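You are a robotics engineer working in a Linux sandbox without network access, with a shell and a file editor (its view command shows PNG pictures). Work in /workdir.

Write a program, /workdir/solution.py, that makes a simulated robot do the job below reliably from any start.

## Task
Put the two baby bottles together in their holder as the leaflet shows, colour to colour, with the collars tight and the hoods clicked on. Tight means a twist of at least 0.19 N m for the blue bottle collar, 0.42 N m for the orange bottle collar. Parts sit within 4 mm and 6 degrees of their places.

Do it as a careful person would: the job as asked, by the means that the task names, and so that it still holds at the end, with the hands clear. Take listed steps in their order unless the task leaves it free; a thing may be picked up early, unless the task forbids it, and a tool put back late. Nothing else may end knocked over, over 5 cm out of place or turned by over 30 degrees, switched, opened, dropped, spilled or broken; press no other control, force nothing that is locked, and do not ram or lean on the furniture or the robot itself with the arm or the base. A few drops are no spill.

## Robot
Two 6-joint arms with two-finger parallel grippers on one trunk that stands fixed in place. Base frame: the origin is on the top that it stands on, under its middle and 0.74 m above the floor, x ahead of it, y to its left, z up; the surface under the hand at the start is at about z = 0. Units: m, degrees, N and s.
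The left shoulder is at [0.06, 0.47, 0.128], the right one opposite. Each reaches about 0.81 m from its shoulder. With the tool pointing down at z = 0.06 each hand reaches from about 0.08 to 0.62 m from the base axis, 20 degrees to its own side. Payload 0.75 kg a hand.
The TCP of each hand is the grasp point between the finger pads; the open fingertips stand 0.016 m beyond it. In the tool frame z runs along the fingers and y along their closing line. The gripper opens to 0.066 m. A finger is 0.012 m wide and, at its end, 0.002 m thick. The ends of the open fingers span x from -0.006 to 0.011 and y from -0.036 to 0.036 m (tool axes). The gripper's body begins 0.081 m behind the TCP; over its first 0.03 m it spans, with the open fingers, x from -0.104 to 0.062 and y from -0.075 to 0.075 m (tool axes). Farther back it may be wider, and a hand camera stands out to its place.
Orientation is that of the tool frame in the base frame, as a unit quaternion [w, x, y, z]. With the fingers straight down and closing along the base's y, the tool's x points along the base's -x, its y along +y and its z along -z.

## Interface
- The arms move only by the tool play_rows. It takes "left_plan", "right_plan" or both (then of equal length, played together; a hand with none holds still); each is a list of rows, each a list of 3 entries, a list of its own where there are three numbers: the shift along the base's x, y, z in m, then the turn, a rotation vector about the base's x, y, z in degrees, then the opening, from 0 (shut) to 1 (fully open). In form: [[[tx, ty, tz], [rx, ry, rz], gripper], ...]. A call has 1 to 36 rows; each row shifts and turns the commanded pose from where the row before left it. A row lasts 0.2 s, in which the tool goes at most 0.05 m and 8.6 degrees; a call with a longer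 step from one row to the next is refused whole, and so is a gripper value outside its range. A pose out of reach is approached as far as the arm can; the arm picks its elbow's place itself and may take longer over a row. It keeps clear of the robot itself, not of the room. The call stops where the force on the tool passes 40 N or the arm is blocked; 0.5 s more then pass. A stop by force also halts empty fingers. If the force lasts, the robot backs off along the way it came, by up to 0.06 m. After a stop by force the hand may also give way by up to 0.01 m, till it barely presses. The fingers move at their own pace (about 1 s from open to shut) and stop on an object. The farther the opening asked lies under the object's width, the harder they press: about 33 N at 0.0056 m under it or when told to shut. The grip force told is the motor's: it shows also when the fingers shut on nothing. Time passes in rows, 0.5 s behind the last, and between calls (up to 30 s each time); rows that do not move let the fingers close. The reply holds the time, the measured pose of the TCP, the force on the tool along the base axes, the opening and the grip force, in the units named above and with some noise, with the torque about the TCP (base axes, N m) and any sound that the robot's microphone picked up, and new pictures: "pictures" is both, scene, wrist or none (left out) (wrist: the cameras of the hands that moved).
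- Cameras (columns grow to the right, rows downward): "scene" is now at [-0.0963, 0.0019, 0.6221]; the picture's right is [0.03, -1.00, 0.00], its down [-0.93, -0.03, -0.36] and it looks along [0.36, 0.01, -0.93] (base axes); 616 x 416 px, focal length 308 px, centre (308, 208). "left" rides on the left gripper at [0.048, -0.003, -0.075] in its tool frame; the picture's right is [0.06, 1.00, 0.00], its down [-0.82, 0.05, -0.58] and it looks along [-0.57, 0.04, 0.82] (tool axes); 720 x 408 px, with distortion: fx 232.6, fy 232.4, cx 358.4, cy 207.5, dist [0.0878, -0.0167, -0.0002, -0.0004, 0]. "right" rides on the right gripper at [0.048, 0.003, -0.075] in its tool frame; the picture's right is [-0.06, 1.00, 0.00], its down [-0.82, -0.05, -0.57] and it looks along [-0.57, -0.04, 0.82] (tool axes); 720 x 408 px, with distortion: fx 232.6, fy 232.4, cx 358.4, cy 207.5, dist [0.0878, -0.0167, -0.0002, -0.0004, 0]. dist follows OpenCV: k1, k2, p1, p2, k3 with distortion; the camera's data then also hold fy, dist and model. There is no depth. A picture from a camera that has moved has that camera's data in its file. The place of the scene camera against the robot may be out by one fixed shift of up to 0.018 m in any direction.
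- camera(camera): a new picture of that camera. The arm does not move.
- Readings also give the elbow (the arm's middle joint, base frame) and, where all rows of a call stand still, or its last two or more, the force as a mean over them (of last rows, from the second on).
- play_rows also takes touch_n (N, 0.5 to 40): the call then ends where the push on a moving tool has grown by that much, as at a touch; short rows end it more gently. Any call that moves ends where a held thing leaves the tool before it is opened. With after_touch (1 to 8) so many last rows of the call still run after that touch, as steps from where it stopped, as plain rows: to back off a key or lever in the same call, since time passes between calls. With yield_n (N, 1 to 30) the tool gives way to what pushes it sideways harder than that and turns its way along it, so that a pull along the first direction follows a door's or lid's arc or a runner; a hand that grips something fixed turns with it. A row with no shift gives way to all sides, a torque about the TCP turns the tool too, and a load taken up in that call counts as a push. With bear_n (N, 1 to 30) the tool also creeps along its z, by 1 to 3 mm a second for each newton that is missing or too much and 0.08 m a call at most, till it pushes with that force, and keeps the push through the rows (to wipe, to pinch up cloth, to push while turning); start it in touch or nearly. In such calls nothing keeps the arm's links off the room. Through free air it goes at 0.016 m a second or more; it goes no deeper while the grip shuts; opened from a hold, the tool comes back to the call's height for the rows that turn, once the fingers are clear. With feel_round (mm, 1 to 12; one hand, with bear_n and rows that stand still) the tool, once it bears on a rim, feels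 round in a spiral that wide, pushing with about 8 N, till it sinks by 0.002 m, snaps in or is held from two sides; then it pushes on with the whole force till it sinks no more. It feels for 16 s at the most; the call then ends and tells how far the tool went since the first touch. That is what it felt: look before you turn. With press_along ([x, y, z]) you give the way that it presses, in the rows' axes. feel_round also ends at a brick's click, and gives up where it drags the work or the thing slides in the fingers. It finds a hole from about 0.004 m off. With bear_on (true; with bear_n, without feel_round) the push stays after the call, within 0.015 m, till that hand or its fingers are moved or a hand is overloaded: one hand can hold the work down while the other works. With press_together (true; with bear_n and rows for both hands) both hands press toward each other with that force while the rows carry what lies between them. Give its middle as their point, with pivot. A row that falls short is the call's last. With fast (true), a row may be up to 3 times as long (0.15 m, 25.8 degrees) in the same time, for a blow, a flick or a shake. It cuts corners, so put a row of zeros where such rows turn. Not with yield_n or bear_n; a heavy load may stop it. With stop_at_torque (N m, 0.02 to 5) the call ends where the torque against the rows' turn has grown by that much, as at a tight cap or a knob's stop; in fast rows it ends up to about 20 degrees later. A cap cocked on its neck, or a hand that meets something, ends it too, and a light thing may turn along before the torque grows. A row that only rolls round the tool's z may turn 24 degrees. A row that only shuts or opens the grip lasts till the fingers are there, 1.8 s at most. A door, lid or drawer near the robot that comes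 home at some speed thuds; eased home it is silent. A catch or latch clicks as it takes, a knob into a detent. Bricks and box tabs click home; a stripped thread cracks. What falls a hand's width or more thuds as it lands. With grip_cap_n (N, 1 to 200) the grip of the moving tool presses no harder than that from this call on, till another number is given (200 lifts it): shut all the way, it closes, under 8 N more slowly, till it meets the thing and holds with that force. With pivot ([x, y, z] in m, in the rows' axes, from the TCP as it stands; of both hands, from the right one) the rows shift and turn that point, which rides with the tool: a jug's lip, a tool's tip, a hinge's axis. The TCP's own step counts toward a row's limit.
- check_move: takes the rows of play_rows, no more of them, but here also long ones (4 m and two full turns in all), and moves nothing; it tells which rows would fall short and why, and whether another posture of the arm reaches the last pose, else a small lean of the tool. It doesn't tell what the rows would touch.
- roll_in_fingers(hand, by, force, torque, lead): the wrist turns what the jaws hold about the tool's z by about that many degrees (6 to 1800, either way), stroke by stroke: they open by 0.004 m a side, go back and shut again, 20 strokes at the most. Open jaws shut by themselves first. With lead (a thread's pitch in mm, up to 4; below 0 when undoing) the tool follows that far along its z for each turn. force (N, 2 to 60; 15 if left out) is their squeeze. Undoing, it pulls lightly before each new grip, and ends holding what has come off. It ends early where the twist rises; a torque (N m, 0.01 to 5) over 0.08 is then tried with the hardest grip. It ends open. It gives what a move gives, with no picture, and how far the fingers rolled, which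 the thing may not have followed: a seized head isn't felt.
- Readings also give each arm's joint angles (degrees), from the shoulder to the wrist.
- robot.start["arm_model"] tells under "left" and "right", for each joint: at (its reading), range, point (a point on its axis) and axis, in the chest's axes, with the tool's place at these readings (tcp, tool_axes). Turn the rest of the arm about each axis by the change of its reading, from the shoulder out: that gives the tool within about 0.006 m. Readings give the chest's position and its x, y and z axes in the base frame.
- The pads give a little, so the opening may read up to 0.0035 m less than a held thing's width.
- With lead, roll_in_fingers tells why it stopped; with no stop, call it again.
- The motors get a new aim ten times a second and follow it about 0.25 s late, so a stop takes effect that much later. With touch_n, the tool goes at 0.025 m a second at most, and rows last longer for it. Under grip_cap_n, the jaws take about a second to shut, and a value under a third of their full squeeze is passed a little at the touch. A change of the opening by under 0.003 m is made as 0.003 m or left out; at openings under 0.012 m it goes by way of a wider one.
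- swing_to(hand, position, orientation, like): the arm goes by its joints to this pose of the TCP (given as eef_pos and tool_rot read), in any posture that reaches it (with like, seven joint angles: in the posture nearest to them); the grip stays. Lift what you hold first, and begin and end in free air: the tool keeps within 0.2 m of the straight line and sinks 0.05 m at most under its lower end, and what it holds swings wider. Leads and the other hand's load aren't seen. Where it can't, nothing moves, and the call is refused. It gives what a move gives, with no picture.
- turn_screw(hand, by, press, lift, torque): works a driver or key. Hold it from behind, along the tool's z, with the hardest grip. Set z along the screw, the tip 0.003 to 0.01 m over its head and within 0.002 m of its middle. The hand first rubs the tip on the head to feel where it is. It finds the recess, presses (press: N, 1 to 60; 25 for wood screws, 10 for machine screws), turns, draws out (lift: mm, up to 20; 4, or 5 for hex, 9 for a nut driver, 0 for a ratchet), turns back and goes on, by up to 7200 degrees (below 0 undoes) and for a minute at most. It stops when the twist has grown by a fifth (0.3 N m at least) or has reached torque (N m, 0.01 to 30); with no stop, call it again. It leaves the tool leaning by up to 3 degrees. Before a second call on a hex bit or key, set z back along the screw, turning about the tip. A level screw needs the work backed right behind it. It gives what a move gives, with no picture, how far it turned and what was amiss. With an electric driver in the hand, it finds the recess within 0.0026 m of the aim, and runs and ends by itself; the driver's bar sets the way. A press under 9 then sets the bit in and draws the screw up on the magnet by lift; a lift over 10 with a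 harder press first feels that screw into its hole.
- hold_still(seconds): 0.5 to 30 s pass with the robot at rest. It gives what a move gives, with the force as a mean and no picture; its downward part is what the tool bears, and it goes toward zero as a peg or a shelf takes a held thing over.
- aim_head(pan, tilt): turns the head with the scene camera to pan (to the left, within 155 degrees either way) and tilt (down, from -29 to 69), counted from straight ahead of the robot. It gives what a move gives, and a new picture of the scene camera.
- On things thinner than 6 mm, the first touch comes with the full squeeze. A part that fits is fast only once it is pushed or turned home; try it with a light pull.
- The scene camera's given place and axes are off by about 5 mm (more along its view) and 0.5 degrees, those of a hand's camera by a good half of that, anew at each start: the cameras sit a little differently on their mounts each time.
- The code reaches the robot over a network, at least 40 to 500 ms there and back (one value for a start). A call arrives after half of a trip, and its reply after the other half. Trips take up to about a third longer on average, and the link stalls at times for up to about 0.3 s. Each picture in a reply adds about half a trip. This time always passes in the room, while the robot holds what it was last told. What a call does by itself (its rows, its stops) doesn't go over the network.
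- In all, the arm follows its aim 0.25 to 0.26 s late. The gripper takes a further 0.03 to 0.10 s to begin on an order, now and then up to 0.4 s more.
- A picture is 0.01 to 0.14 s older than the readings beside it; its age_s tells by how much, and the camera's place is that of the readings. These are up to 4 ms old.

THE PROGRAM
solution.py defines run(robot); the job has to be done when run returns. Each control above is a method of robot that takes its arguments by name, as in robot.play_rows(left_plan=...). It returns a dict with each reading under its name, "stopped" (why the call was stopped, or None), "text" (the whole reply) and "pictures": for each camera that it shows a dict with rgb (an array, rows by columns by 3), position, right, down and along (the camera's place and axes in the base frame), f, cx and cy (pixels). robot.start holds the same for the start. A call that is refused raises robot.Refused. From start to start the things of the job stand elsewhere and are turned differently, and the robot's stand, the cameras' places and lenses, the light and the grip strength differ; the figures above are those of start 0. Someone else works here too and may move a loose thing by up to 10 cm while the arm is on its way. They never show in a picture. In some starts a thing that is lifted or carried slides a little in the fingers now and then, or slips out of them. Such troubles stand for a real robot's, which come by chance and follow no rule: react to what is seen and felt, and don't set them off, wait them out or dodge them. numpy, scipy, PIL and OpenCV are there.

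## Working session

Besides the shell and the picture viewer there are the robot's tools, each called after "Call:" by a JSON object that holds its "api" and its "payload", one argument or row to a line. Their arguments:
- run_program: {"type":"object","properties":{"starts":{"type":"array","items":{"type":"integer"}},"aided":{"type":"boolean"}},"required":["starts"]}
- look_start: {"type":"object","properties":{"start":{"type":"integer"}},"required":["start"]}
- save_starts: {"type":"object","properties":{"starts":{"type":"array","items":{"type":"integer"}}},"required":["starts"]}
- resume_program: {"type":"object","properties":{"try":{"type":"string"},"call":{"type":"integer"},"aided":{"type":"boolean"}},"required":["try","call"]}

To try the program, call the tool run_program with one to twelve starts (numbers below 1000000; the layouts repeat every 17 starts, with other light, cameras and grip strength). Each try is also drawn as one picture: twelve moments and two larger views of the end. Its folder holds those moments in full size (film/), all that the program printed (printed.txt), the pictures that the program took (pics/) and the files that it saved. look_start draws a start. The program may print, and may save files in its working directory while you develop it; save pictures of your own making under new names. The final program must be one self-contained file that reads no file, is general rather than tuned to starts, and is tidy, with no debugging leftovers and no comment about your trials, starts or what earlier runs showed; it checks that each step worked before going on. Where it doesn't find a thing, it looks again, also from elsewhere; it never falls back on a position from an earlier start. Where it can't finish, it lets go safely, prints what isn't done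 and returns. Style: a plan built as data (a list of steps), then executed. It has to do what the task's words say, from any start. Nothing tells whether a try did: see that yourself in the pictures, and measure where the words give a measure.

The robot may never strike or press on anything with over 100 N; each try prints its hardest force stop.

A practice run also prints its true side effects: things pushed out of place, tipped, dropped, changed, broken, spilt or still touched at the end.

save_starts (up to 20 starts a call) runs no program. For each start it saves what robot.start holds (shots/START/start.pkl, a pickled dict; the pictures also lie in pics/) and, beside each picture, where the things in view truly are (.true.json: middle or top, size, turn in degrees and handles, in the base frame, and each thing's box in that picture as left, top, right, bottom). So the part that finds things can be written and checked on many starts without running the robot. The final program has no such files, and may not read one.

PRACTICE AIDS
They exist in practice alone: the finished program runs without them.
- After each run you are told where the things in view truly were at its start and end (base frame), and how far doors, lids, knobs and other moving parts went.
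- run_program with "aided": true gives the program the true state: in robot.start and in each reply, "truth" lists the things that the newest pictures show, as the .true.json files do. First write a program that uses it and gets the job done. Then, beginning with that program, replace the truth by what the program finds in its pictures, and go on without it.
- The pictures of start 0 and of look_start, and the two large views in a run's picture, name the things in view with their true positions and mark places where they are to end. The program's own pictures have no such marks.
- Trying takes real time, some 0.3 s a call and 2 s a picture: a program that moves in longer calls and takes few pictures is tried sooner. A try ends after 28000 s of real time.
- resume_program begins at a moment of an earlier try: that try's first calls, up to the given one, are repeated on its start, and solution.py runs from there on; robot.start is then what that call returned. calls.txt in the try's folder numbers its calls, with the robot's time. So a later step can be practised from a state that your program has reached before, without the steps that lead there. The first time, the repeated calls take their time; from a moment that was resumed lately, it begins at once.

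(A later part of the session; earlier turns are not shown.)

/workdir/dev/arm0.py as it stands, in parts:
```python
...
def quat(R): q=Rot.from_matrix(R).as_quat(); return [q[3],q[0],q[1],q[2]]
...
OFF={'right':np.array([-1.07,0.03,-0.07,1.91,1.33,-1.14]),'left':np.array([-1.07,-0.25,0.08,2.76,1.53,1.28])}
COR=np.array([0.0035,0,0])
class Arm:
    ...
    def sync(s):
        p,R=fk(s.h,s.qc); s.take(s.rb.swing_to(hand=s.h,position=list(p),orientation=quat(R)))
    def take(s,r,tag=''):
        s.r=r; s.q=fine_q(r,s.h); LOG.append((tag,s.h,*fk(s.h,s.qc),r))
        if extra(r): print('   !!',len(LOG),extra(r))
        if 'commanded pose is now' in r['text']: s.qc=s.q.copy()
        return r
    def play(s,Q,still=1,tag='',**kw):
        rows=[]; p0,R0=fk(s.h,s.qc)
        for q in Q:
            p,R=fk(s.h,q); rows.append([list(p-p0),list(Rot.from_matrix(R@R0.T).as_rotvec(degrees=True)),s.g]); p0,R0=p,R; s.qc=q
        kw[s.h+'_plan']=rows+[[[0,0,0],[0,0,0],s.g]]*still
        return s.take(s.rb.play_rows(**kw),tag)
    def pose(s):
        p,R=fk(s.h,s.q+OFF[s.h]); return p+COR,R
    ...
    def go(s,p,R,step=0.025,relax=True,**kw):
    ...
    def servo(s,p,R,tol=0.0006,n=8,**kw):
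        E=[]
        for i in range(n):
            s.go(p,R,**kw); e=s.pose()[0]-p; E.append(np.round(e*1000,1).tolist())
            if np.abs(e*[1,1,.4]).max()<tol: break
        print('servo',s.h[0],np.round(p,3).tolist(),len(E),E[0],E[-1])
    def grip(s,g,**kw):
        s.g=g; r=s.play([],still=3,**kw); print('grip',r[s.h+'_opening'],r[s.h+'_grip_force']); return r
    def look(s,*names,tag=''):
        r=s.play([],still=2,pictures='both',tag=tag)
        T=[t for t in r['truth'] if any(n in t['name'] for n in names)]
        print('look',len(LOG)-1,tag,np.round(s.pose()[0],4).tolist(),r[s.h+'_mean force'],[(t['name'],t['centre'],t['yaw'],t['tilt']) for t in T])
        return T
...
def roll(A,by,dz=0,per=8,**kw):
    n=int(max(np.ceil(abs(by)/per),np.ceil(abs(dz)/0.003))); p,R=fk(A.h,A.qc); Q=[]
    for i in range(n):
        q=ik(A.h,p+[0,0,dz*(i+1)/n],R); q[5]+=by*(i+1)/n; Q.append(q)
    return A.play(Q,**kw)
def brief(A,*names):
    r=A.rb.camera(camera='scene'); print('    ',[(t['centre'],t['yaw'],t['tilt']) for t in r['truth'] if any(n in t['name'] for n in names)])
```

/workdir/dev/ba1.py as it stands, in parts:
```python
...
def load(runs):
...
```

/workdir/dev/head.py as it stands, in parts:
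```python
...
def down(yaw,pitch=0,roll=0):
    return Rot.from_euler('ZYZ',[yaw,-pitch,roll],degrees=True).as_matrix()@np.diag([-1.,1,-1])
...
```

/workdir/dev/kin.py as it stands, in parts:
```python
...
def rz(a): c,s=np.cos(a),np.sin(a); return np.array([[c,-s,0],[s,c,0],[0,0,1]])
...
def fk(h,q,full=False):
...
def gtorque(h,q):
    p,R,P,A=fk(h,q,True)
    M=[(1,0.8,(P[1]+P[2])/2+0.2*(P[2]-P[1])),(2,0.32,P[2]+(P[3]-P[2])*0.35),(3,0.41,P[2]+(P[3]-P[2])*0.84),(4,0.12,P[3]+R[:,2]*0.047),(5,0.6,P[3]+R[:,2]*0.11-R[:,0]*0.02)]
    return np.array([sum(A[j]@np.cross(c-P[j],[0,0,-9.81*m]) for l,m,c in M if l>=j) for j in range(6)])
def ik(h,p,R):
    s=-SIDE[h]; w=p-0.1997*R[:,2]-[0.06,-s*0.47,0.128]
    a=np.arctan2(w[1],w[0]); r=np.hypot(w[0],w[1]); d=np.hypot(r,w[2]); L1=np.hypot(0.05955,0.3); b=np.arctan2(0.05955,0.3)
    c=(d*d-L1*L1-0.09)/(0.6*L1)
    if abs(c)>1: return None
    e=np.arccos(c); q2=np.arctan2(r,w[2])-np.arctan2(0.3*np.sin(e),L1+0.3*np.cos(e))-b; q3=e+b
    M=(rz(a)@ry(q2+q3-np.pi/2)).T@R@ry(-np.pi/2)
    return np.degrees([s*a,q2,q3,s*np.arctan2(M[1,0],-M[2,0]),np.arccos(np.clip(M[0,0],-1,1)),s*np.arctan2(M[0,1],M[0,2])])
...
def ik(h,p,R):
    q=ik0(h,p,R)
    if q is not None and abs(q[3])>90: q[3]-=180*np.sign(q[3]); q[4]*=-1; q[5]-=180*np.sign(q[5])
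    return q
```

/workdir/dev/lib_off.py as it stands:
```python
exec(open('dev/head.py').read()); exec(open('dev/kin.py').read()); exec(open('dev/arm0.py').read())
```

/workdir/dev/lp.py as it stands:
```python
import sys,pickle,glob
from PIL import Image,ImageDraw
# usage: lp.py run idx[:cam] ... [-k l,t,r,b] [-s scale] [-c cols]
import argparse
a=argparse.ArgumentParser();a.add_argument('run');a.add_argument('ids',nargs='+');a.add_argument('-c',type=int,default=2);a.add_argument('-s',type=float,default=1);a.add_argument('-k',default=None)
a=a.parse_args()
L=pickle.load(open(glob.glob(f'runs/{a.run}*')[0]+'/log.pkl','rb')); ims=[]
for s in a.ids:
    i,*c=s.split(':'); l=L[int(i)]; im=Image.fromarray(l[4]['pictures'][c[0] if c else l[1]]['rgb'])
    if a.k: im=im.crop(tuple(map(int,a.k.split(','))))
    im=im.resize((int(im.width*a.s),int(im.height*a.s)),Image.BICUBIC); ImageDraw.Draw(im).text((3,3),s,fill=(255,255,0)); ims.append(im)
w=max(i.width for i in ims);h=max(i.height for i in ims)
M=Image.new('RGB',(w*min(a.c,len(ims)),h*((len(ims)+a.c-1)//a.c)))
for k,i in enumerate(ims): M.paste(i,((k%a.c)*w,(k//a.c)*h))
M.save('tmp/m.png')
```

```bash
cd /workdir && head -62 runs/017_start0/printed.txt | cut -c1-260
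```

```text
grip 0.0659 0.1
grip 0.0659 0.2
servo l [0.247, 0.182, 0.069] 3 [2.1, -1.3, 0.8] [-0.2, -0.6, -0.5]
servo l [0.247, 0.182, 0.022] 4 [-0.7, 0.0, 0.3] [0.4, 0.1, 0.1]
look 17  [0.2475, 0.1819, 0.0222] [-2.94, 4.84, -0.64] [('blue bottle hood', [0.247, 0.182, 0.022], 15.0, 0)]
grip 0.0443 31.5
look 19 gripped [0.2476, 0.1815, 0.0223] [-0.47, 0.4, 0.76] [('blue bottle hood', [0.249, 0.183, 0.022], 16.0, 0)]
look 21  [0.2476, 0.1822, 0.2205] [-1.1, 2.02, -4.11] [('blue bottle collar', [0.132, 0.024, 0.119], -136.0, 0)]
servo l [0.132, 0.024, 0.194] 1 [0.5, -0.4, -0.3] [0.5, -0.4, -0.3]
look 24  [0.1325, 0.0236, 0.1937] [0.72, -5.29, 0.78] [('blue bottle hood', [0.133, 0.024, 0.192], -7.0, 0)]
servo l [0.132, 0.024, 0.19] 4 [0.9, 0.6, -0.7] [0.0, -0.3, 0.4]
look 29  [0.1316, 0.0232, 0.1905] [-0.21, 2.61, -2.8] [('blue bottle hood', [0.132, 0.024, 0.189], -7.0, 0)]
servo l [0.132, 0.023, 0.16] 3 [-0.5, 0.7, -1.2] [-0.2, 0.3, 0.3]
look 33  [0.1314, 0.0236, 0.1604] [0.11, -0.61, -1.52] [('blue bottle hood', [0.131, 0.025, 0.159], -7.0, 0)]
  low 0.154 [ -0.37  -0.9  155.28] [0.4, -0.36, 4.44]     [([0.132, 0.024, 0.119], -136.0, 0), ([0.132, 0.024, 0.154], -7.0, 0)]
  low 0.151 [  0.15  -0.84 151.99] [0.61, -8.85, 3.18]     [([0.132, 0.024, 0.119], -136.0, 0), ([0.132, 0.024, 0.15], -7.0, 0)]
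  low 0.148 [  0.05  -0.84 149.13] [0.43, -0.99, 4.38]     [([0.132, 0.024, 0.119], -136.0, 0), ([0.132, 0.024, 0.147], -7.0, 0)]
  low 0.145 [ -0.13  -0.75 146.07] [0.17, -1.76, 5.38]     [([0.132, 0.024, 0.119], -136.0, 0), ([0.132, 0.024, 0.144], -7.0, 0)]
  low 0.142 [  0.28  -1.55 145.95] [0.87, -5.26, 10.47]     [([0.132, 0.023, 0.119], -136.0, 0), ([0.132, 0.023, 0.144], -7.0, 0)]
  low 0.139 [  0.65  -2.75 145.82] [0.69, -3.87, 14.55]     [([0.133, 0.022, 0.119], -136.0, 1), ([0.133, 0.022, 0.144], -7.0, 0)]
  low 0.136 [  0.67  -3.02 145.57] [0.86, -5.67, 17.81]     [([0.133, 0.022, 0.119], -136.0, 1), ([0.133, 0.021, 0.144], -7.0, 0)]
   !! 42 ['heard: snap']
  low 0.133 [  0.91  -3.55 144.59] [0.52, -3.14, 20.2]     [([0.133, 0.021, 0.119], -136.0, 1), ([0.133, 0.02, 0.143], -7.0, 1)]
  low 0.13 [  0.72  -3.82 144.52] [-0.36, 3.78, 17.89]     [([0.133, 0.021, 0.119], -136.0, 1), ([0.133, 0.02, 0.143], -7.0, 1)]
  low 0.127 [  0.64  -4.21 144.29] [-0.32, 1.33, 21.41]     [([0.133, 0.02, 0.119], -136.0, 1), ([0.133, 0.02, 0.143], -6.0, 1)]
  low 0.124 [  0.39  -4.7  143.25] [0.15, -2.02, 25.33]     [([0.133, 0.02, 0.119], -135.0, 1), ([0.133, 0.019, 0.143], -6.0, 1)]
  low 0.121 [  0.23  -4.69 141.34] [0.55, -2.56, 26.65]     [([0.132, 0.02, 0.118], -135.0, 1), ([0.132, 0.02, 0.143], -5.0, 1)]
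  low 0.118 [  0.13  -4.98 140.91] [-1.07, 10.38, 23.19]     [([0.132, 0.02, 0.119], -134.0, 1), ([0.132, 0.019, 0.143], -5.0, 1)]
time_s: 641.2
left_eef_pos: [0.1297, 0.0127, 0.1399]
left_tool_rot: [0.045, 0.663, 0.747, -0.008]
left_force: [-1.4, 10.7, 21.9]
left_mean force: [-1.07, 10.38, 23.19]
left_ft_torque: [-0.16, 0.03, 0.01]
left_opening: 0.0486
left_grip_force: 32.7
left_joint angles: [82.5, 18.5, 0.0, 82.0, -2.7, 75.0, -0.2]
left_elbow: [0.08, 0.32, 0.3941]
right_eef_pos: [0.222, -0.3296, 0.2822]
right_tool_rot: [0.017, -0.418, 0.908, -0.011]
right_force: [0.0, 0.5, -0.5]
right_mean force: [-0.01, -0.25, 0.21]
right_ft_torque: [0.01, 0.02, -0.01]
right_opening: 0.0659
right_grip_force: 0.1
right_joint angles: [42.7, -27.3, 0.0, 105.8, -1.9, 100.1, -7.1]
right_elbow: [-0.0019, -0.5271, 0.4221]
left joints allow a turn about the tool's z of: [170.0, -170.0]
chest position: [-0.0002, -0.0001, 0.1278]
chest axes: [[1.0, 0.0, 0.0001], [0.0, 1.0, 0.0], [-0.0001, 0.0, 1.0]]
head pan, tilt: [1.7, 68.8]
['stopped', 'text', 'time_s', 'left_eef_pos', 'left_tool_rot', 'left_force', 'left_mean force', 'left_ft_torque', 'left_opening', 'left_grip_force', 'left_joint angles', 'left_elbow', 'right_eef_pos', 'right_tool_rot', 'right_force', 'right_mean force', 'right
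servo l [0.132, 0.018, 0.141] 1 [-0.1, -1.3, 0.2] [-0.1, -1.3, 0.2]
grip 0.0655 0.1
look 50 left [0.1294, 0.0149, 0.1889] [2.21, -16.62, 3.87] [('bottle holder', [0.131, -0.038, 0.015], -91.0, 0), ('blue baby bottle', [0.132, 0.022, 0.064], 76.0, 0), ('orange baby bottle', [0.13, -0.097, 0.064], 62.0, 0), ('blue bottle hood', [0.132, 0.022, 0
servo l [0.151, 0.319, 0.042] 1 [0.5, -0.8, 1.5] [0.5, -0.8, 1.5]
   !! 55 ["left hand out of reach, approached as far as the arm can: row 3 (row 3: the arm would meet the robot's body; short by 0.008 m and 0.0 degrees)"]
servo l [0.151, 0.319, 0.021] 8 [0.5, 0.3, 9.5] [-1.1, 0.9, 9.0]
look 62  [0.1499, 0.3197, 0.0302] [2.05, -1.05, -6.95] [('orange bottle collar', [0.151, 0.319, 0.009], -113.0, 0)]
grip 0.0428 32.9
look 64 gripped [0.1501, 0.3194, 0.0306] [2.24, -4.02, 0.13] [('orange bottle collar', [0.153, 0.32, 0.009], -114.0, 0)]
look 66  [0.1545, 0.313, 0.2338] [1.38, -4.01, 3.82] [('bottle teat', [0.131, 0.022, 0.137], 3.0, 0), ('bottle teat', [0.13, -0.097, 0.137], 70.0, 0)]
```

View /workdir/runs/017_start0/film.png

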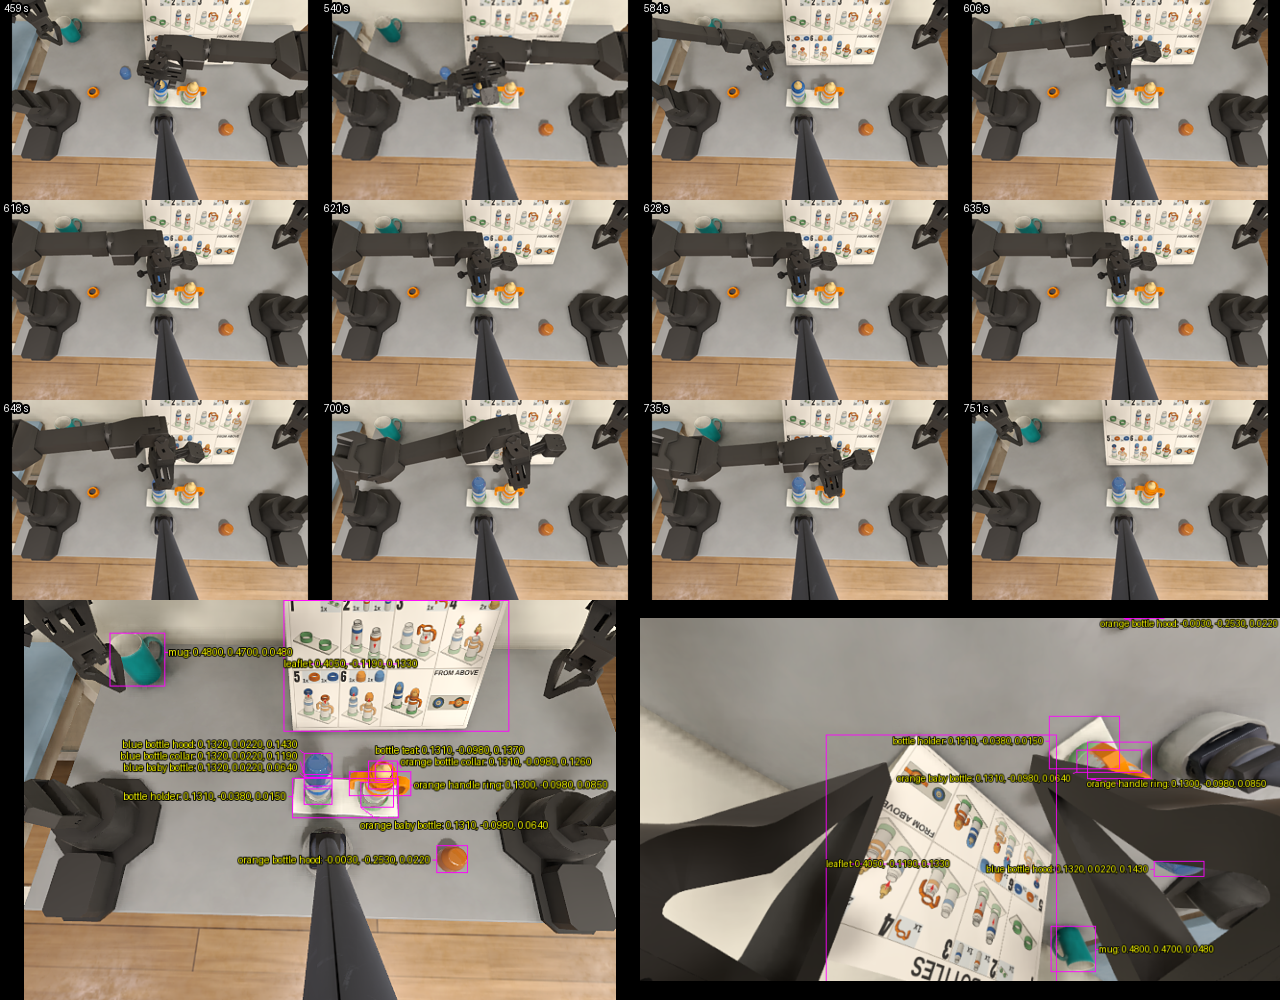

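```bash
cd /workdir
tail -1 runs/017_start0/calls.txt; cat > dev/exp13.py <<'EOF'
K=np.radians([43,265,227,10,37,10])
def push(A,p,F,q6):
    q=ik(A.h,np.array(p)-COR,down(0))-OFF[A.h]; q[5]=q6
    pp,R,P,Ax=fk(A.h,q,True); tau=np.cross(Ax,pp-P)@[0,0,-F]
    return q+tau/K-np.array([0,.15,.15,0,0,0])*gtorque(A.h,q)
def swing(A,p,R):
    q=ik(A.h,np.array(p)-COR,R)-OFF[A.h]; A.qc=q; pp,RR=fk(A.h,q)
    A.take(A.rb.swing_to(hand=A.h,position=list(pp),orientation=quat(RR),like=[q[0],q[1],0,*q[2:]])); print('swing',q,A.q)
def main(rb,L,R):
    L.sync(); R.sync(); A=R; n='orange bottle collar'; xy=[0.131,-0.098]; z=0.138
    A.go(xy+[0.22],down(79)); roll(A,-160); D=A.pose()[1]; A.servo(xy+[0.18],D); A.look(n)
    for s in range(3):
        A.servo(xy+[z],D,step=0.01); A.look(n); A.grip(0,grip_cap_n=200); q6=A.qc[5]
        A.play([push(A,xy+[z],15,q6)],still=2)
        for k in range(8):
            r=A.play([push(A,xy+[z-0.0004*(i+1)/5],15,q6+8*(i+1)) for i in range(5)],still=2); q6+=40; z-=0.0004
            print(r['right_ft_torque'][2],r.get('right_mean force')[2],round((A.qc-A.q)[5],2),A.pose()[0]*1000,end=''); brief(A,n,'orange baby','ring')
            if (A.qc-A.q)[5]>1.45 and s>0: break
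        A.play([push(A,xy+[z],0,q6-1)],still=2); A.grip(1); z=A.pose()[0][2]
        if k<7: break
        roll(A,-160); roll(A,-160)
    A.go(xy+[0.19],A.pose()[1]); roll(A,-A.q[5]); A.look(n,'ring'); A.go([0.12,-0.18,0.24],down(80,30))
    D=down(84,75); c=np.array(xy+[0.062]); u=D[:,2]*[1,1,0]
    swing(A,c-0.05*u+[0,0,0.12],D); A.go(c-0.045*u+[0,0,0.04],D); A.look(n); A.go(c-0.04*u,D); A.servo(c,D,step=0.01); A.look(n,'ring'); A.grip(0); A.look(n,'ring')
    A=L; D=down(-63,15); A.go([0.2,0.1,0.24],D); A.go(xy+[0.19],D); A.look(n); A.servo(xy+[0.131],D,step=0.01); A.look(n); A.grip(0,grip_cap_n=200); p,R0=fk('left',A.qc)
    for k in range(1,25):
        r=A.play([ik('left',p,rz(np.radians(-2*k))@R0)],still=2); print(r['left_ft_torque'],r['right_ft_torque'][2],round((A.qc-A.q)[5],2),end=''); brief(A,n,'orange baby','ring')
        if r['stopped'] or abs((A.qc-A.q)[5])>5.5: break
    A.look(n)
EOF
cat dev/head.py dev/kin.py dev/arm0.py dev/exp13.py > solution.py
```

```text
449 751.1 s play_rows
```

Call:
{"api": "resume_program", "payload": {
  "try": "017_start0",
  "call": 449,
  "aided": true
}}

```text
start 0: the program ran to its end; ended at 981 s after 158 calls; force stops 0; side effects: none; picture: runs/018_start0/film.png
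truly, at the start (base frame, m): bottle holder middle [0.133, -0.049, 0.015], turned -91.0 degrees; blue baby bottle middle [0.117, 0.133, 0.058], turned 179.0 degrees; bottle teat middle [0.097, 0.241, 0.021], turned 99.0 degrees; orange baby bottle middle [0.24, -0.238, 0.058], turned 61.0 degrees; bottle teat middle [0.014, -0.147, 0.021], turned 0.0 degrees; orange handle ring middle [0.157, -0.336, 0.025], turned -180.0 degrees; blue bottle collar middle [0.245, -0.15, 0.009], turned -111.0 degrees; blue bottle hood middle [0.247, 0.182, 0.022], turned 15.0 degrees; orange bottle collar middle [0.151, 0.319, 0.009], turned -113.0 degrees; orange bottle hood middle [-0.003, -0.253, 0.022], turned 128.0 degrees; leaflet middle [0.405, -0.119, 0.133], turned -88.0 degrees; mug middle [0.48, 0.47, 0.048], turned -50.0 degrees
truly, at the end (base frame, m): bottle holder middle [0.131, -0.038, 0.015], turned -91.0 degrees; blue baby bottle middle [0.132, 0.021, 0.064], turned 76.0 degrees; orange baby bottle middle [0.078, -0.064, 0.031], turned 135.0 degrees; bottle teat middle [0.023, -0.122, 0.022], turned 133.0 degrees; orange handle ring middle [0.062, -0.083, 0.025], turned -46.0 degrees; blue bottle collar middle [0.132, 0.021, 0.119], turned -133.0 degrees; blue bottle hood middle [0.132, 0.021, 0.143], turned -4.0 degrees; orange bottle collar middle [0.035, -0.11, 0.025], turned -44.0 degrees; orange bottle hood middle [-0.003, -0.253, 0.022], turned 128.0 degrees; leaflet middle [0.405, -0.119, 0.133], turned -88.0 degrees
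), ([0.036, -0.11, 0.025], -44.0, 96)]
[0.18, -0.07, 0.01] -0.03 -0.3     [([0.079, -0.064, 0.031], 135.0, 96), ([0.062, -0.083, 0.025], -46.0, 88), ([0.036, -0.11, 0.025], -44.0, 96)]
[0.22, -0.08, 0.02] -0.03 -0.27     [([0.078, -0.064, 0.031], 135.0, 96), ([0.062, -0.083, 0.025], -46.0, 88), ([0.036, -0.11, 0.025], -44.0, 96)]
[0.36, -0.06, -0.01] -0.04 -0.09     [([0.078, -0.064, 0.031], 135.0, 96), ([0.062, -0.083, 0.025], -46.0, 88), ([0.036, -0.11, 0.025], -44.0, 96)]
[0.09, -0.08, 0.01] -0.01 -0.23     [([0.078, -0.064, 0.031], 135.0, 96), ([0.062, -0.083, 0.025], -46.0, 88), ([0.035, -0.11, 0.025], -44.0, 96)]
[0.24, -0.04, 0.0] 0.0 -0.14     [([0.078, -0.064, 0.031], 135.0, 96), ([0.062, -0.083, 0.025], -46.0, 88), ([0.035, -0.11, 0.025], -44.0, 96)]
[0.15, -0.1, 0.01] -0.02 0.02     [([0.078, -0.064, 0.031], 135.0, 96), ([0.062, -0.083, 0.025], -46.0, 88), ([0.035, -0.11, 0.025], -44.0, 96)]
[0.3, -0.06, 0.01] -0.01 0.05     [([0.078, -0.064, 0.031], 135.0, 96), ([0.062, -0.083, 0.025], -46.0, 88), ([0.035, -0.11, 0.025], -44.0, 96)]
[-0.28, -0.15, 0.02] -0.07 -0.32     [([0.078, -0.064, 0.031], 135.0, 96), ([0.062, -0.083, 0.025], -46.0, 88), ([0.035, -0.11, 0.025], -44.0, 96)]
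[-0.28, -0.14, 0.05] 0.0 -0.25     [([0.078, -0.064, 0.031], 135.0, 96), ([0.062, -0.083, 0.025], -46.0, 88), ([0.035, -0.11, 0.025], -44.0, 96)]
[0.04, -0.1, -0.02] -0.02 0.15     [([0.078, -0.064, 0.031], 135.0, 96), ([0.062, -0.083, 0.025], -46.0, 88), ([0.035, -0.11, 0.025], -44.0, 96)]
[0.19, -0.08, 0.0] -0.03 -0.26     [([0.078, -0.064, 0.031], 135.0, 96), ([0.062, -0.083, 0.025], -46.0, 88), ([0.035, -0.11, 0.025], -44.0, 96)]
[-0.27, -0.16, 0.08] -0.02 -0.32     [([0.078, -0.064, 0.031], 135.0, 96), ([0.062, -0.083, 0.025], -46.0, 88), ([0.035, -0.11, 0.025], -44.0, 96)]
[-0.26, -0.17, 0.07] -0.02 -0.35     [([0.078, -0.064, 0.031], 135.0, 96), ([0.062, -0.083, 0.025], -46.0, 88), ([0.035, -0.11, 0.025], -44.0, 96)]
[-0.25, -0.12, 0.04] -0.01 -0.08     [([0.078, -0.064, 0.031], 135.0, 96), ([0.062, -0.083, 0.025], -46.0, 88), ([0.035, -0.11, 0.025], -44.0, 96)]
[0.3, -0.11, -0.04] 0.0 0.1     [([0.078, -0.064, 0.031], 135.0, 96), ([0.062, -0.083, 0.025], -46.0, 88), ([0.035, -0.11, 0.025], -44.0, 96)]
[-0.25, -0.18, 0.04] -0.01 -0.31     [([0.078, -0.064, 0.031], 135.0, 96), ([0.062, -0.083, 0.025], -46.0, 88), ([0.035, -0.11, 0.025], -44.0, 96)]
look 109  [0.1294, -0.098, 0.1427] [-3.14, 16.57, -3.59] [('orange bottle collar', [0.035, -0.11, 0.025], -44.0, 96)]
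```

```bash
cd /workdir && head -62 runs/018_start0/printed.txt | cut -c1-230
```

```text
servo r [0.131, -0.098, 0.18] 1 [-0.4, 0.2, -0.3] [-0.4, 0.2, -0.3]
look 5  [0.1306, -0.0979, 0.1796] [0.41, 5.43, 2.11] [('orange bottle collar', [0.104, -0.108, 0.129], -115.0, 15)]
servo r [0.131, -0.098, 0.138] 7 [0.1, 1.2, 1.4] [0.1, -0.3, 0.5]
look 13  [0.1311, -0.0983, 0.1385] [0.06, 3.06, -0.35] [('orange bottle collar', [0.107, -0.112, 0.129], -114.0, 15)]
grip 0.0 23.9
-0.03 5.06 0.32 [ 130.64 -101.23  129.52]     [([0.12, -0.111, 0.069], 68.0, 22), ([0.114, -0.118, 0.088], -85.0, 22), ([0.105, -0.13, 0.127], -125.0, 22)]
0.01 2.99 0.21 [ 129.65 -101.8   128.58]     [([0.118, -0.111, 0.069], 68.0, 23), ([0.112, -0.117, 0.088], -84.0, 23), ([0.102, -0.129, 0.127], -125.0, 23)]
0.02 2.18 0.04 [ 129.23 -101.96  127.8 ]     [([0.118, -0.111, 0.069], 68.0, 23), ([0.112, -0.117, 0.088], -84.0, 23), ([0.102, -0.129, 0.127], -125.0, 23)]
0.01 1.12 0.18 [ 129.41 -102.34  126.99]     [([0.114, -0.109, 0.07], 70.0, 25), ([0.107, -0.115, 0.088], -84.0, 25), ([0.093, -0.124, 0.126], -123.0, 25)]
0.01 2.42 0.42 [ 130.75 -101.97  126.7 ]     [([0.112, -0.108, 0.07], 71.0, 27), ([0.103, -0.113, 0.088], -84.0, 27), ([0.088, -0.122, 0.126], -122.0, 27)]
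0.07 0.95 0.28 [ 129.57 -102.64  125.14]     [([0.111, -0.109, 0.069], 70.0, 31), ([0.101, -0.114, 0.087], -85.0, 31), ([0.083, -0.124, 0.123], -123.0, 31)]
0.02 0.86 0.21 [ 128.45 -102.36  124.32]     [([0.111, -0.109, 0.069], 70.0, 31), ([0.101, -0.114, 0.087], -85.0, 31), ([0.083, -0.124, 0.123], -123.0, 31)]
0.02 1.12 0.29 [ 127.46 -102.46  124.12]     [([0.111, -0.109, 0.069], 70.0, 31), ([0.101, -0.114, 0.087], -85.0, 31), ([0.083, -0.124, 0.123], -123.0, 31)]
grip 0.0655 0.2
servo r [0.131, -0.098, 0.129] 2 [-0.1, 1.5, -0.6] [0.5, -0.1, -1.3]
look 30  [0.1315, -0.0981, 0.1278] [1.5, 8.66, 0.88] [('orange bottle collar', [0.035, -0.109, 0.025], -45.0, 96)]
grip 0.0 26.3
0.05 1.54 0.18 [ 128.36 -102.74  118.21]     [([0.079, -0.065, 0.032], 134.0, 96), ([0.062, -0.083, 0.025], -45.0, 87), ([0.035, -0.109, 0.025], -45.0, 96)]
0.04 2.06 0.42 [ 128.15 -102.74  117.73]     [([0.079, -0.065, 0.032], 134.0, 96), ([0.062, -0.083, 0.025], -45.0, 87), ([0.035, -0.109, 0.025], -45.0, 96)]
0.04 2.28 -0.05 [ 128.22 -102.06  117.47]     [([0.079, -0.065, 0.032], 134.0, 96), ([0.062, -0.083, 0.025], -45.0, 87), ([0.035, -0.109, 0.025], -45.0, 96)]
0.1 0.41 0.36 [ 128.39 -102.37  116.49]     [([0.079, -0.065, 0.032], 134.0, 96), ([0.062, -0.083, 0.025], -45.0, 87), ([0.035, -0.109, 0.025], -45.0, 96)]
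0.06 1.75 0.18 [ 128.79 -102.68  116.17]     [([0.079, -0.065, 0.032], 134.0, 96), ([0.062, -0.083, 0.025], -45.0, 87), ([0.035, -0.109, 0.025], -45.0, 96)]
0.05 1.92 0.67 [ 128.26 -102.62  115.99]     [([0.079, -0.065, 0.032], 134.0, 96), ([0.062, -0.083, 0.025], -45.0, 87), ([0.035, -0.109, 0.025], -45.0, 96)]
0.08 0.61 0.37 [ 128.09 -102.9   115.39]     [([0.079, -0.065, 0.032], 134.0, 96), ([0.062, -0.083, 0.025], -45.0, 87), ([0.035, -0.109, 0.025], -45.0, 96)]
-0.02 2.68 0.1 [ 128.1  -102.43  115.2 ]     [([0.079, -0.065, 0.032], 134.0, 96), ([0.062, -0.083, 0.025], -45.0, 87), ([0.035, -0.109, 0.025], -45.0, 96)]
grip 0.0655 0.1
servo r [0.131, -0.098, 0.12] 5 [-0.1, -1.0, -0.5] [-0.2, 0.2, -0.6]
look 50  [0.1308, -0.0978, 0.1197] [-0.06, -0.5, -0.85] [('orange bottle collar', [0.035, -0.109, 0.025], -44.0, 96)]
grip 0.0 25.7
0.06 1.24 0.26 [ 128.14 -102.6   109.1 ]     [([0.079, -0.064, 0.031], 134.0, 96), ([0.062, -0.083, 0.025], -46.0, 87), ([0.035, -0.109, 0.025], -44.0, 96)]
0.04 3.63 0.03 [ 127.77 -102.1   107.66]     [([0.079, -0.064, 0.031], 134.0, 96), ([0.062, -0.083, 0.025], -46.0, 87), ([0.035, -0.109, 0.025], -44.0, 96)]
0.05 1.61 -0.08 [ 127.65 -102.89  107.23]     [([0.079, -0.064, 0.031], 134.0, 96), ([0.062, -0.083, 0.025], -46.0, 88), ([0.035, -0.109, 0.025], -44.0, 96)]
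0.09 2.63 0.05 [ 127.7  -102.51  106.85]     [([0.079, -0.064, 0.031], 134.0, 96), ([0.062, -0.083, 0.025], -46.0, 88), ([0.035, -0.109, 0.025], -44.0, 96)]
0.05 1.81 -0.11 [ 128.   -102.79  105.98]     [([0.079, -0.064, 0.031], 134.0, 96), ([0.062, -0.083, 0.025], -46.0, 88), ([0.035, -0.109, 0.025], -44.0, 96)]
0.07 0.64 0.06 [ 127.51 -103.48  106.12]     [([0.079, -0.064, 0.031], 134.0, 96), ([0.062, -0.083, 0.025], -46.0, 88), ([0.035, -0.109, 0.025], -44.0, 96)]
0.07 2.79 0.4 [ 127.81 -102.78  105.71]     [([0.079, -0.064, 0.031], 134.0, 96), ([0.062, -0.083, 0.025], -46.0, 88), ([0.035, -0.109, 0.025], -44.0, 96)]
0.09 3.41 0.21 [ 128.21 -101.79  105.16]     [([0.079, -0.064, 0.031], 134.0, 96), ([0.062, -0.083, 0.025], -46.0, 88), ([0.035, -0.109, 0.025], -44.0, 96)]
grip 0.0659 0.0
look 67  [0.1314, -0.0987, 0.1891] [-0.28, -1.74, -3.01] [('orange handle ring', [0.062, -0.083, 0.025], -46.0, 88), ('orange bottle collar', [0.035, -0.109, 0.025], -44.0, 96)]
swing [ 73.32 -29.99 157.86 -29.56 -26.41  23.44] [ 73.53 -29.97 157.73 -29.4  -25.81  23.42]
look 71  [0.1273, -0.1411, 0.101] [0.96, 2.01, -5.04] [('orange bottle collar', [0.035, -0.109, 0.025], -44.0, 96)]
servo r [0.131, -0.098, 0.062] 2 [0.6, -0.7, -0.7] [0.0, -0.3, -0.5]
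look 75  [0.1309, -0.0982, 0.0615] [-0.57, -0.94, 0.21] [('orange handle ring', [0.062, -0.083, 0.025], -46.0, 88), ('orange bottle collar', [0.035, -0.109, 0.025], -44.0, 96)]
grip 0.0 22.9
look 77  [0.1305, -0.0978, 0.0622] [-1.74, -0.21, 3.37] [('orange handle ring', [0.062, -0.083, 0.025], -46.0, 88), ('orange bottle collar', [0.035, -0.109, 0.025], -44.0, 96)]
look 80  [0.131, -0.0973, 0.191] [-0.86, 13.42, -5.83] [('orange bottle collar', [0.036, -0.11, 0.025], -44.0, 96)]
servo l [0.131, -0.098, 0.131] 2 [-0.7, -0.8, 0.3] [0.1, -0.4, -0.9]
look 83  [0.1311, -0.0985, 0.1304] [0.34, -1.55, -2.9] [('orange bottle collar', [0.036, -0.11, 0.025], -44.0, 96)]
grip 0.0 25.6
[0.3, -0.1, 0.05] -0.09 -0.11     [([0.079, -0.064, 0.031], 135.0, 96), ([0.062, -0.083, 0.025], -46.0, 88), ([0.036, -0.11, 0.025], -44.0, 96)]
[0.13, -0.11, 0.01] -0.06 -0.09     [([0.079, -0.064, 0.031], 135.0, 96), ([0.062, -0.083, 0.025], -46.0, 88), ([0.036, -0.11, 0.025], -44.0, 96)]
[0.33, -0.07, 0.01] -0.02 -0.17     [([0.079, -0.064, 0.031], 135.0, 96), ([0.062, -0.083, 0.025], -46.0, 88), ([0.036, -0.11, 0.025], -44.0, 96)]
[0.29, -0.08, 0.06] 0.0 -0.0     [([0.079, -0.064, 0.031], 135.0, 96), ([0.062, -0.083, 0.025], -46.0, 88), ([0.036, -0.11, 0.025], -44.0, 96)]
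[0.28, -0.1, 0.04] -0.03 -0.12     [([0.079, -0.064, 0.031], 135.0, 96), ([0.062, -0.083, 0.025], -46.0, 88), ([0.036, -0.11, 0.025], -44.0, 96)]
[0.27, -0.1, -0.01] -0.05 -0.09     [([0.079, -0.064, 0.031], 135.0, 96), ([0.062, -0.083, 0.025], -46.0, 88), ([0.036, -0.11, 0.025], -44.0, 96)]
[0.19, -0.14, 0.02] -0.01 -0.1     [([0.079, -0.064, 0.031], 135.0, 96), ([0.062, -0.083, 0.025], -46.0, 88), ([0.036, -0.11, 0.025], -44.0, 96)]
[0.33, -0.1, 0.01] 0.0 0.01     [([0.079, -0.064, 0.031], 135.0, 96), ([0.062, -0.083, 0.025], -46.0, 88), ([0.036, -0.11, 0.025], -44.0, 96)]
[0.18, -0.07, 0.01] -0.03 -0.3     [([0.079, -0.064, 0.031], 135.0, 96), ([0.062, -0.083, 0.025], -46.0, 88), ([0.036, -0.11, 0.025], -44.0, 96)]
[0.22, -0.08, 0.02] -0.03 -0.27     [([0.078, -0.064, 0.031], 135.0, 96), ([0.062, -0.083, 0.025], -46.0, 88), ([0.036, -0.11, 0.025], -44.0, 96)]
[0.36, -0.06, -0.01] -0.04 -0.09     [([0.078, -0.064, 0.031], 135.0, 96), ([0.062, -0.083, 0.025], -46.0, 88), ([0.036, -0.11, 0.025], -44.0, 96)]
[0.09, -0.08, 0.01] -0.01 -0.23     [([0.078, -0.064, 0.031], 135.0, 96), ([0.062, -0.083, 0.025], -46.0, 88), ([0.035, -0.11, 0.025], -44.0, 96)]
[0.24, -0.04, 0.0] 0.0 -0.14     [([0.078, -0.064, 0.031], 135.0, 96), ([0.062, -0.083, 0.025], -46.0, 88), ([0.035, -0.11, 0.025], -44.0, 96)]
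```

View /workdir/runs/018_start0/film.png

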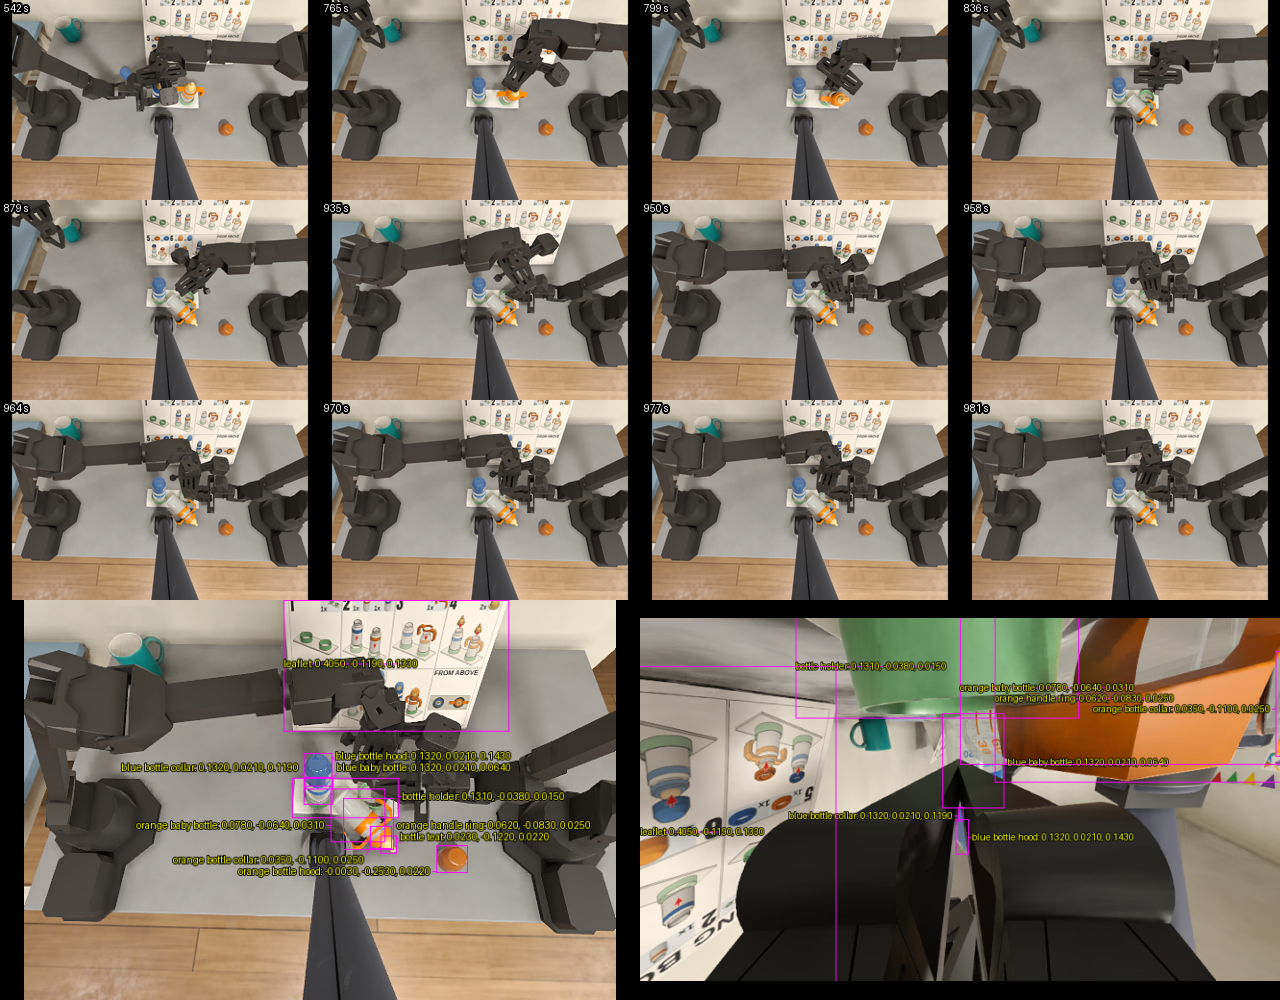

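```bash
cd /workdir && python3 - <<'EOF'
exec(open('dev/lib_off.py').read())
L=pickle.load(open('runs/018_start0/log.pkl','rb'))
for i,l in enumerate(L[:8]):
    r=l[4]; print(i,l[1],l[2],r['time_s'],r['right_eef_pos'],r['right_joint angles'],r['right_force'],r['right_opening'],[(t['centre'],t['tilt']) for t in r.get('truth',[]) if 'orange baby' in t['name']])
EOF
python3 dev/lp.py 018 5 5:scene 13 13:scene
```

```text
0 left [0.22 0.33 0.27] 752.4 [0.2219, -0.3295, 0.2821] [42.7, -27.3, 0.0, 105.8, -1.9, 100.1, -7.2] [0.1, 0.5, 0.5] 0.0659 [([0.12, -0.102, 0.068], 15)]
1 right [ 0.22 -0.33  0.29] 753.3 [0.2219, -0.3295, 0.2821] [42.7, -27.3, 0.0, 105.8, -1.9, 100.1, -7.2] [0.2, 0.4, 1.1] 0.0659 [([0.12, -0.102, 0.068], 15)]
2 right [ 0.13 -0.09  0.23] 757.0 [0.1255, -0.0929, 0.2195] [81.2, 3.6, 0.0, 87.2, -2.0, 88.0, 2.1] [-1.1, -8.5, -6.9] 0.0659 [([0.12, -0.102, 0.068], 15)]
3 right [ 0.13 -0.09  0.23] 761.9 [0.1272, -0.0922, 0.2198] [80.9, 3.6, 0.0, 87.2, -1.8, 87.7, -158.2] [-1.4, 2.0, -0.7] 0.0659 [([0.12, -0.102, 0.068], 15)]
4 right [ 0.13 -0.09  0.19] 763.7 [0.1273, -0.0935, 0.1797] [80.8, 4.0, 0.0, 94.4, -1.8, 80.0, -158.5] [0.7, 5.8, 1.8] 0.0659 [([0.12, -0.102, 0.068], 15)]
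5 right [ 0.13 -0.09  0.19] 764.8 [0.1273, -0.0936, 0.1796] [80.8, 4.0, 0.0, 94.4, -1.8, 80.0, -158.5] [0.7, 5.1, 2.8] 0.0659 [([0.12, -0.102, 0.068], 15)]
6 right [ 0.13 -0.09  0.14] 767.5 [0.1276, -0.0923, 0.1394] [80.7, 5.7, 0.0, 100.1, -1.7, 72.5, -158.5] [-0.2, 6.4, 3.1] 0.0659 [([0.12, -0.103, 0.068], 15)]
7 right [ 0.13 -0.09  0.15] 769.1 [0.1279, -0.0924, 0.138] [80.7, 5.7, 0.0, 100.4, -1.8, 72.0, -158.5] [1.2, 10.3, 1.8] 0.0659 [([0.121, -0.104, 0.068], 15)]
```

View /workdir/tmp/m.png

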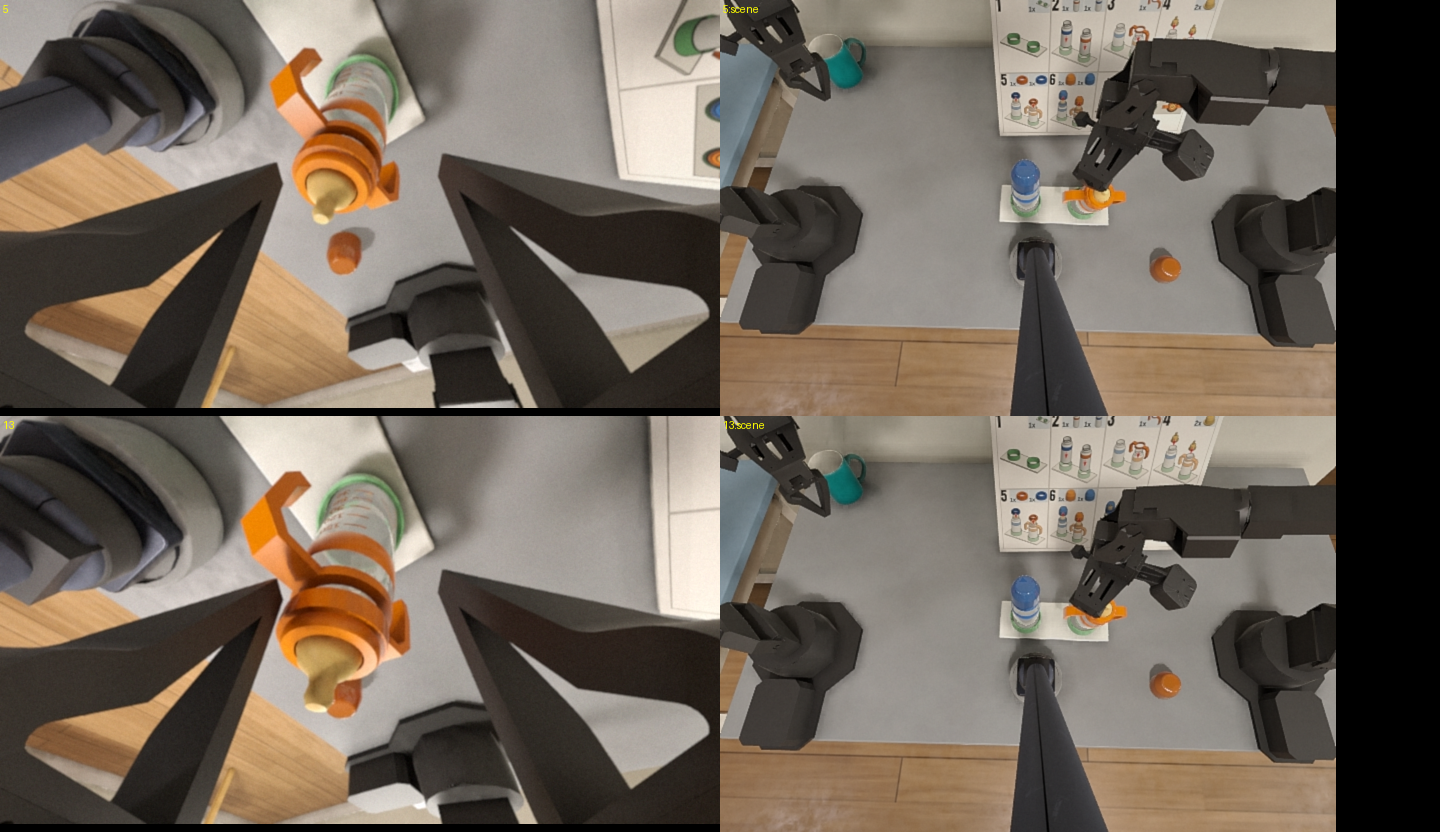

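```bash
cd /workdir
python3 - <<'EOF'
exec(open('dev/lib_off.py').read())
for n in ('008','009','010','017'):
    L=pickle.load(open(f'runs/{n}_start0/log.pkl','rb'))
    print(n,[(i,l[1][0],round(l[2][2],3),l[4][l[1]+'_opening']) for i,l in enumerate(L) if l[4].get('pictures')])
EOF
```

```text
008 [(6, 'l', np.float64(0.096), 0.0659), (8, 'l', np.float64(0.096), 0.0522), (12, 'l', np.float64(0.139), 0.0522), (14, 'l', np.float64(0.135), 0.0522), (24, 'l', np.float64(0.162), 0.0659), (32, 'r', np.float64(0.096), 0.0659), (34, 'r', np.float64(0.096), 0.0529), (38, 'r', np.float64(0.136), 0.0529), (42, 'r', np.float64(0.133), 0.0529), (52, 'r', np.float64(0.158), 0.0659), (55, 'r', np.float64(0.283), 0.0659), (66, 'r', np.float64(0.067), 0.0659), (68, 'r', np.float64(0.067), 0.0), (75, 'r', np.float64(0.148), 0.0)]
009 [(8, 'r', np.float64(0.055), 0.0659), (10, 'r', np.float64(0.055), 0.0508), (15, 'r', np.float64(0.147), 0.0508), (18, 'r', np.float64(0.14), 0.0508), (27, 'r', np.float64(0.174), 0.0659), (37, 'r', np.float64(0.027), 0.0659), (39, 'r', np.float64(0.027), 0.023), (46, 'r', np.float64(0.16), 0.023), (49, 'r', np.float64(0.157), 0.023), (54, 'r', np.float64(0.141), 0.0227), (58, 'r', np.float64(0.198), 0.0659), (65, 'l', np.float64(0.027), 0.0659), (67, 'l', np.float64(0.027), 0.0227), (71, 'l', np.float64(0.163), 0.0227), (78, 'l', np.float64(0.16), 0.0227), (83, 'l', np.float64(0.14), 0.0227), (87, 'l', np.float64(0.206), 0.0659)]
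010 [(12, 'r', np.float64(0.027), 0.0659), (14, 'r', np.float64(0.027), 0.0493), (22, 'r', np.float64(0.171), 0.0493), (26, 'r', np.float64(0.165), 0.0493), (34, 'r', np.float64(0.133), 0.0493), (36, 'r', np.float64(0.133), 0.0493), (38, 'r', np.float64(0.133), 0.0493), (40, 'r', np.float64(0.133), 0.0493), (42, 'r', np.float64(0.133), 0.0493), (44, 'r', np.float64(0.133), 0.0493), (46, 'r', np.float64(0.133), 0.0493), (48, 'r', np.float64(0.133), 0.0493), (50, 'r', np.float64(0.133), 0.0493)]
017 [(17, 'l', np.float64(0.027), 0.0659), (19, 'l', np.float64(0.027), 0.0443), (21, 'l', np.float64(0.228), 0.0443), (24, 'l', np.float64(0.202), 0.0443), (29, 'l', np.float64(0.2), 0.0443), (33, 'l', np.float64(0.171), 0.049), (50, 'l', np.float64(0.203), 0.0655), (62, 'l', np.float64(0.02), 0.0655), (64, 'l', np.float64(0.02), 0.0428), (66, 'l', np.float64(0.221), 0.0428), (77, 'l', np.float64(0.206), 0.0428), (86, 'l', np.float64(0.2), 0.0428), (95, 'l', np.float64(0.158), 0.0425), (98, 'l', np.float64(0.125), 0.0425), (102, 'l', np.float64(0.22), 0.0659), (106, 'l', np.float64(0.27), 0.0659)]
```

```bash
cd /workdir && python3 dev/lp.py 008 6 8 14 24 34 42 -c 3 -k 230,0,490,408 -s 2 && cp tmp/m.png tmp/m1.png && python3 dev/lp.py 009 8 18 27 37 49 58 78 87 -c 4 -k 230,0,490,408 -s 1.7
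```

```text
(no output)
```

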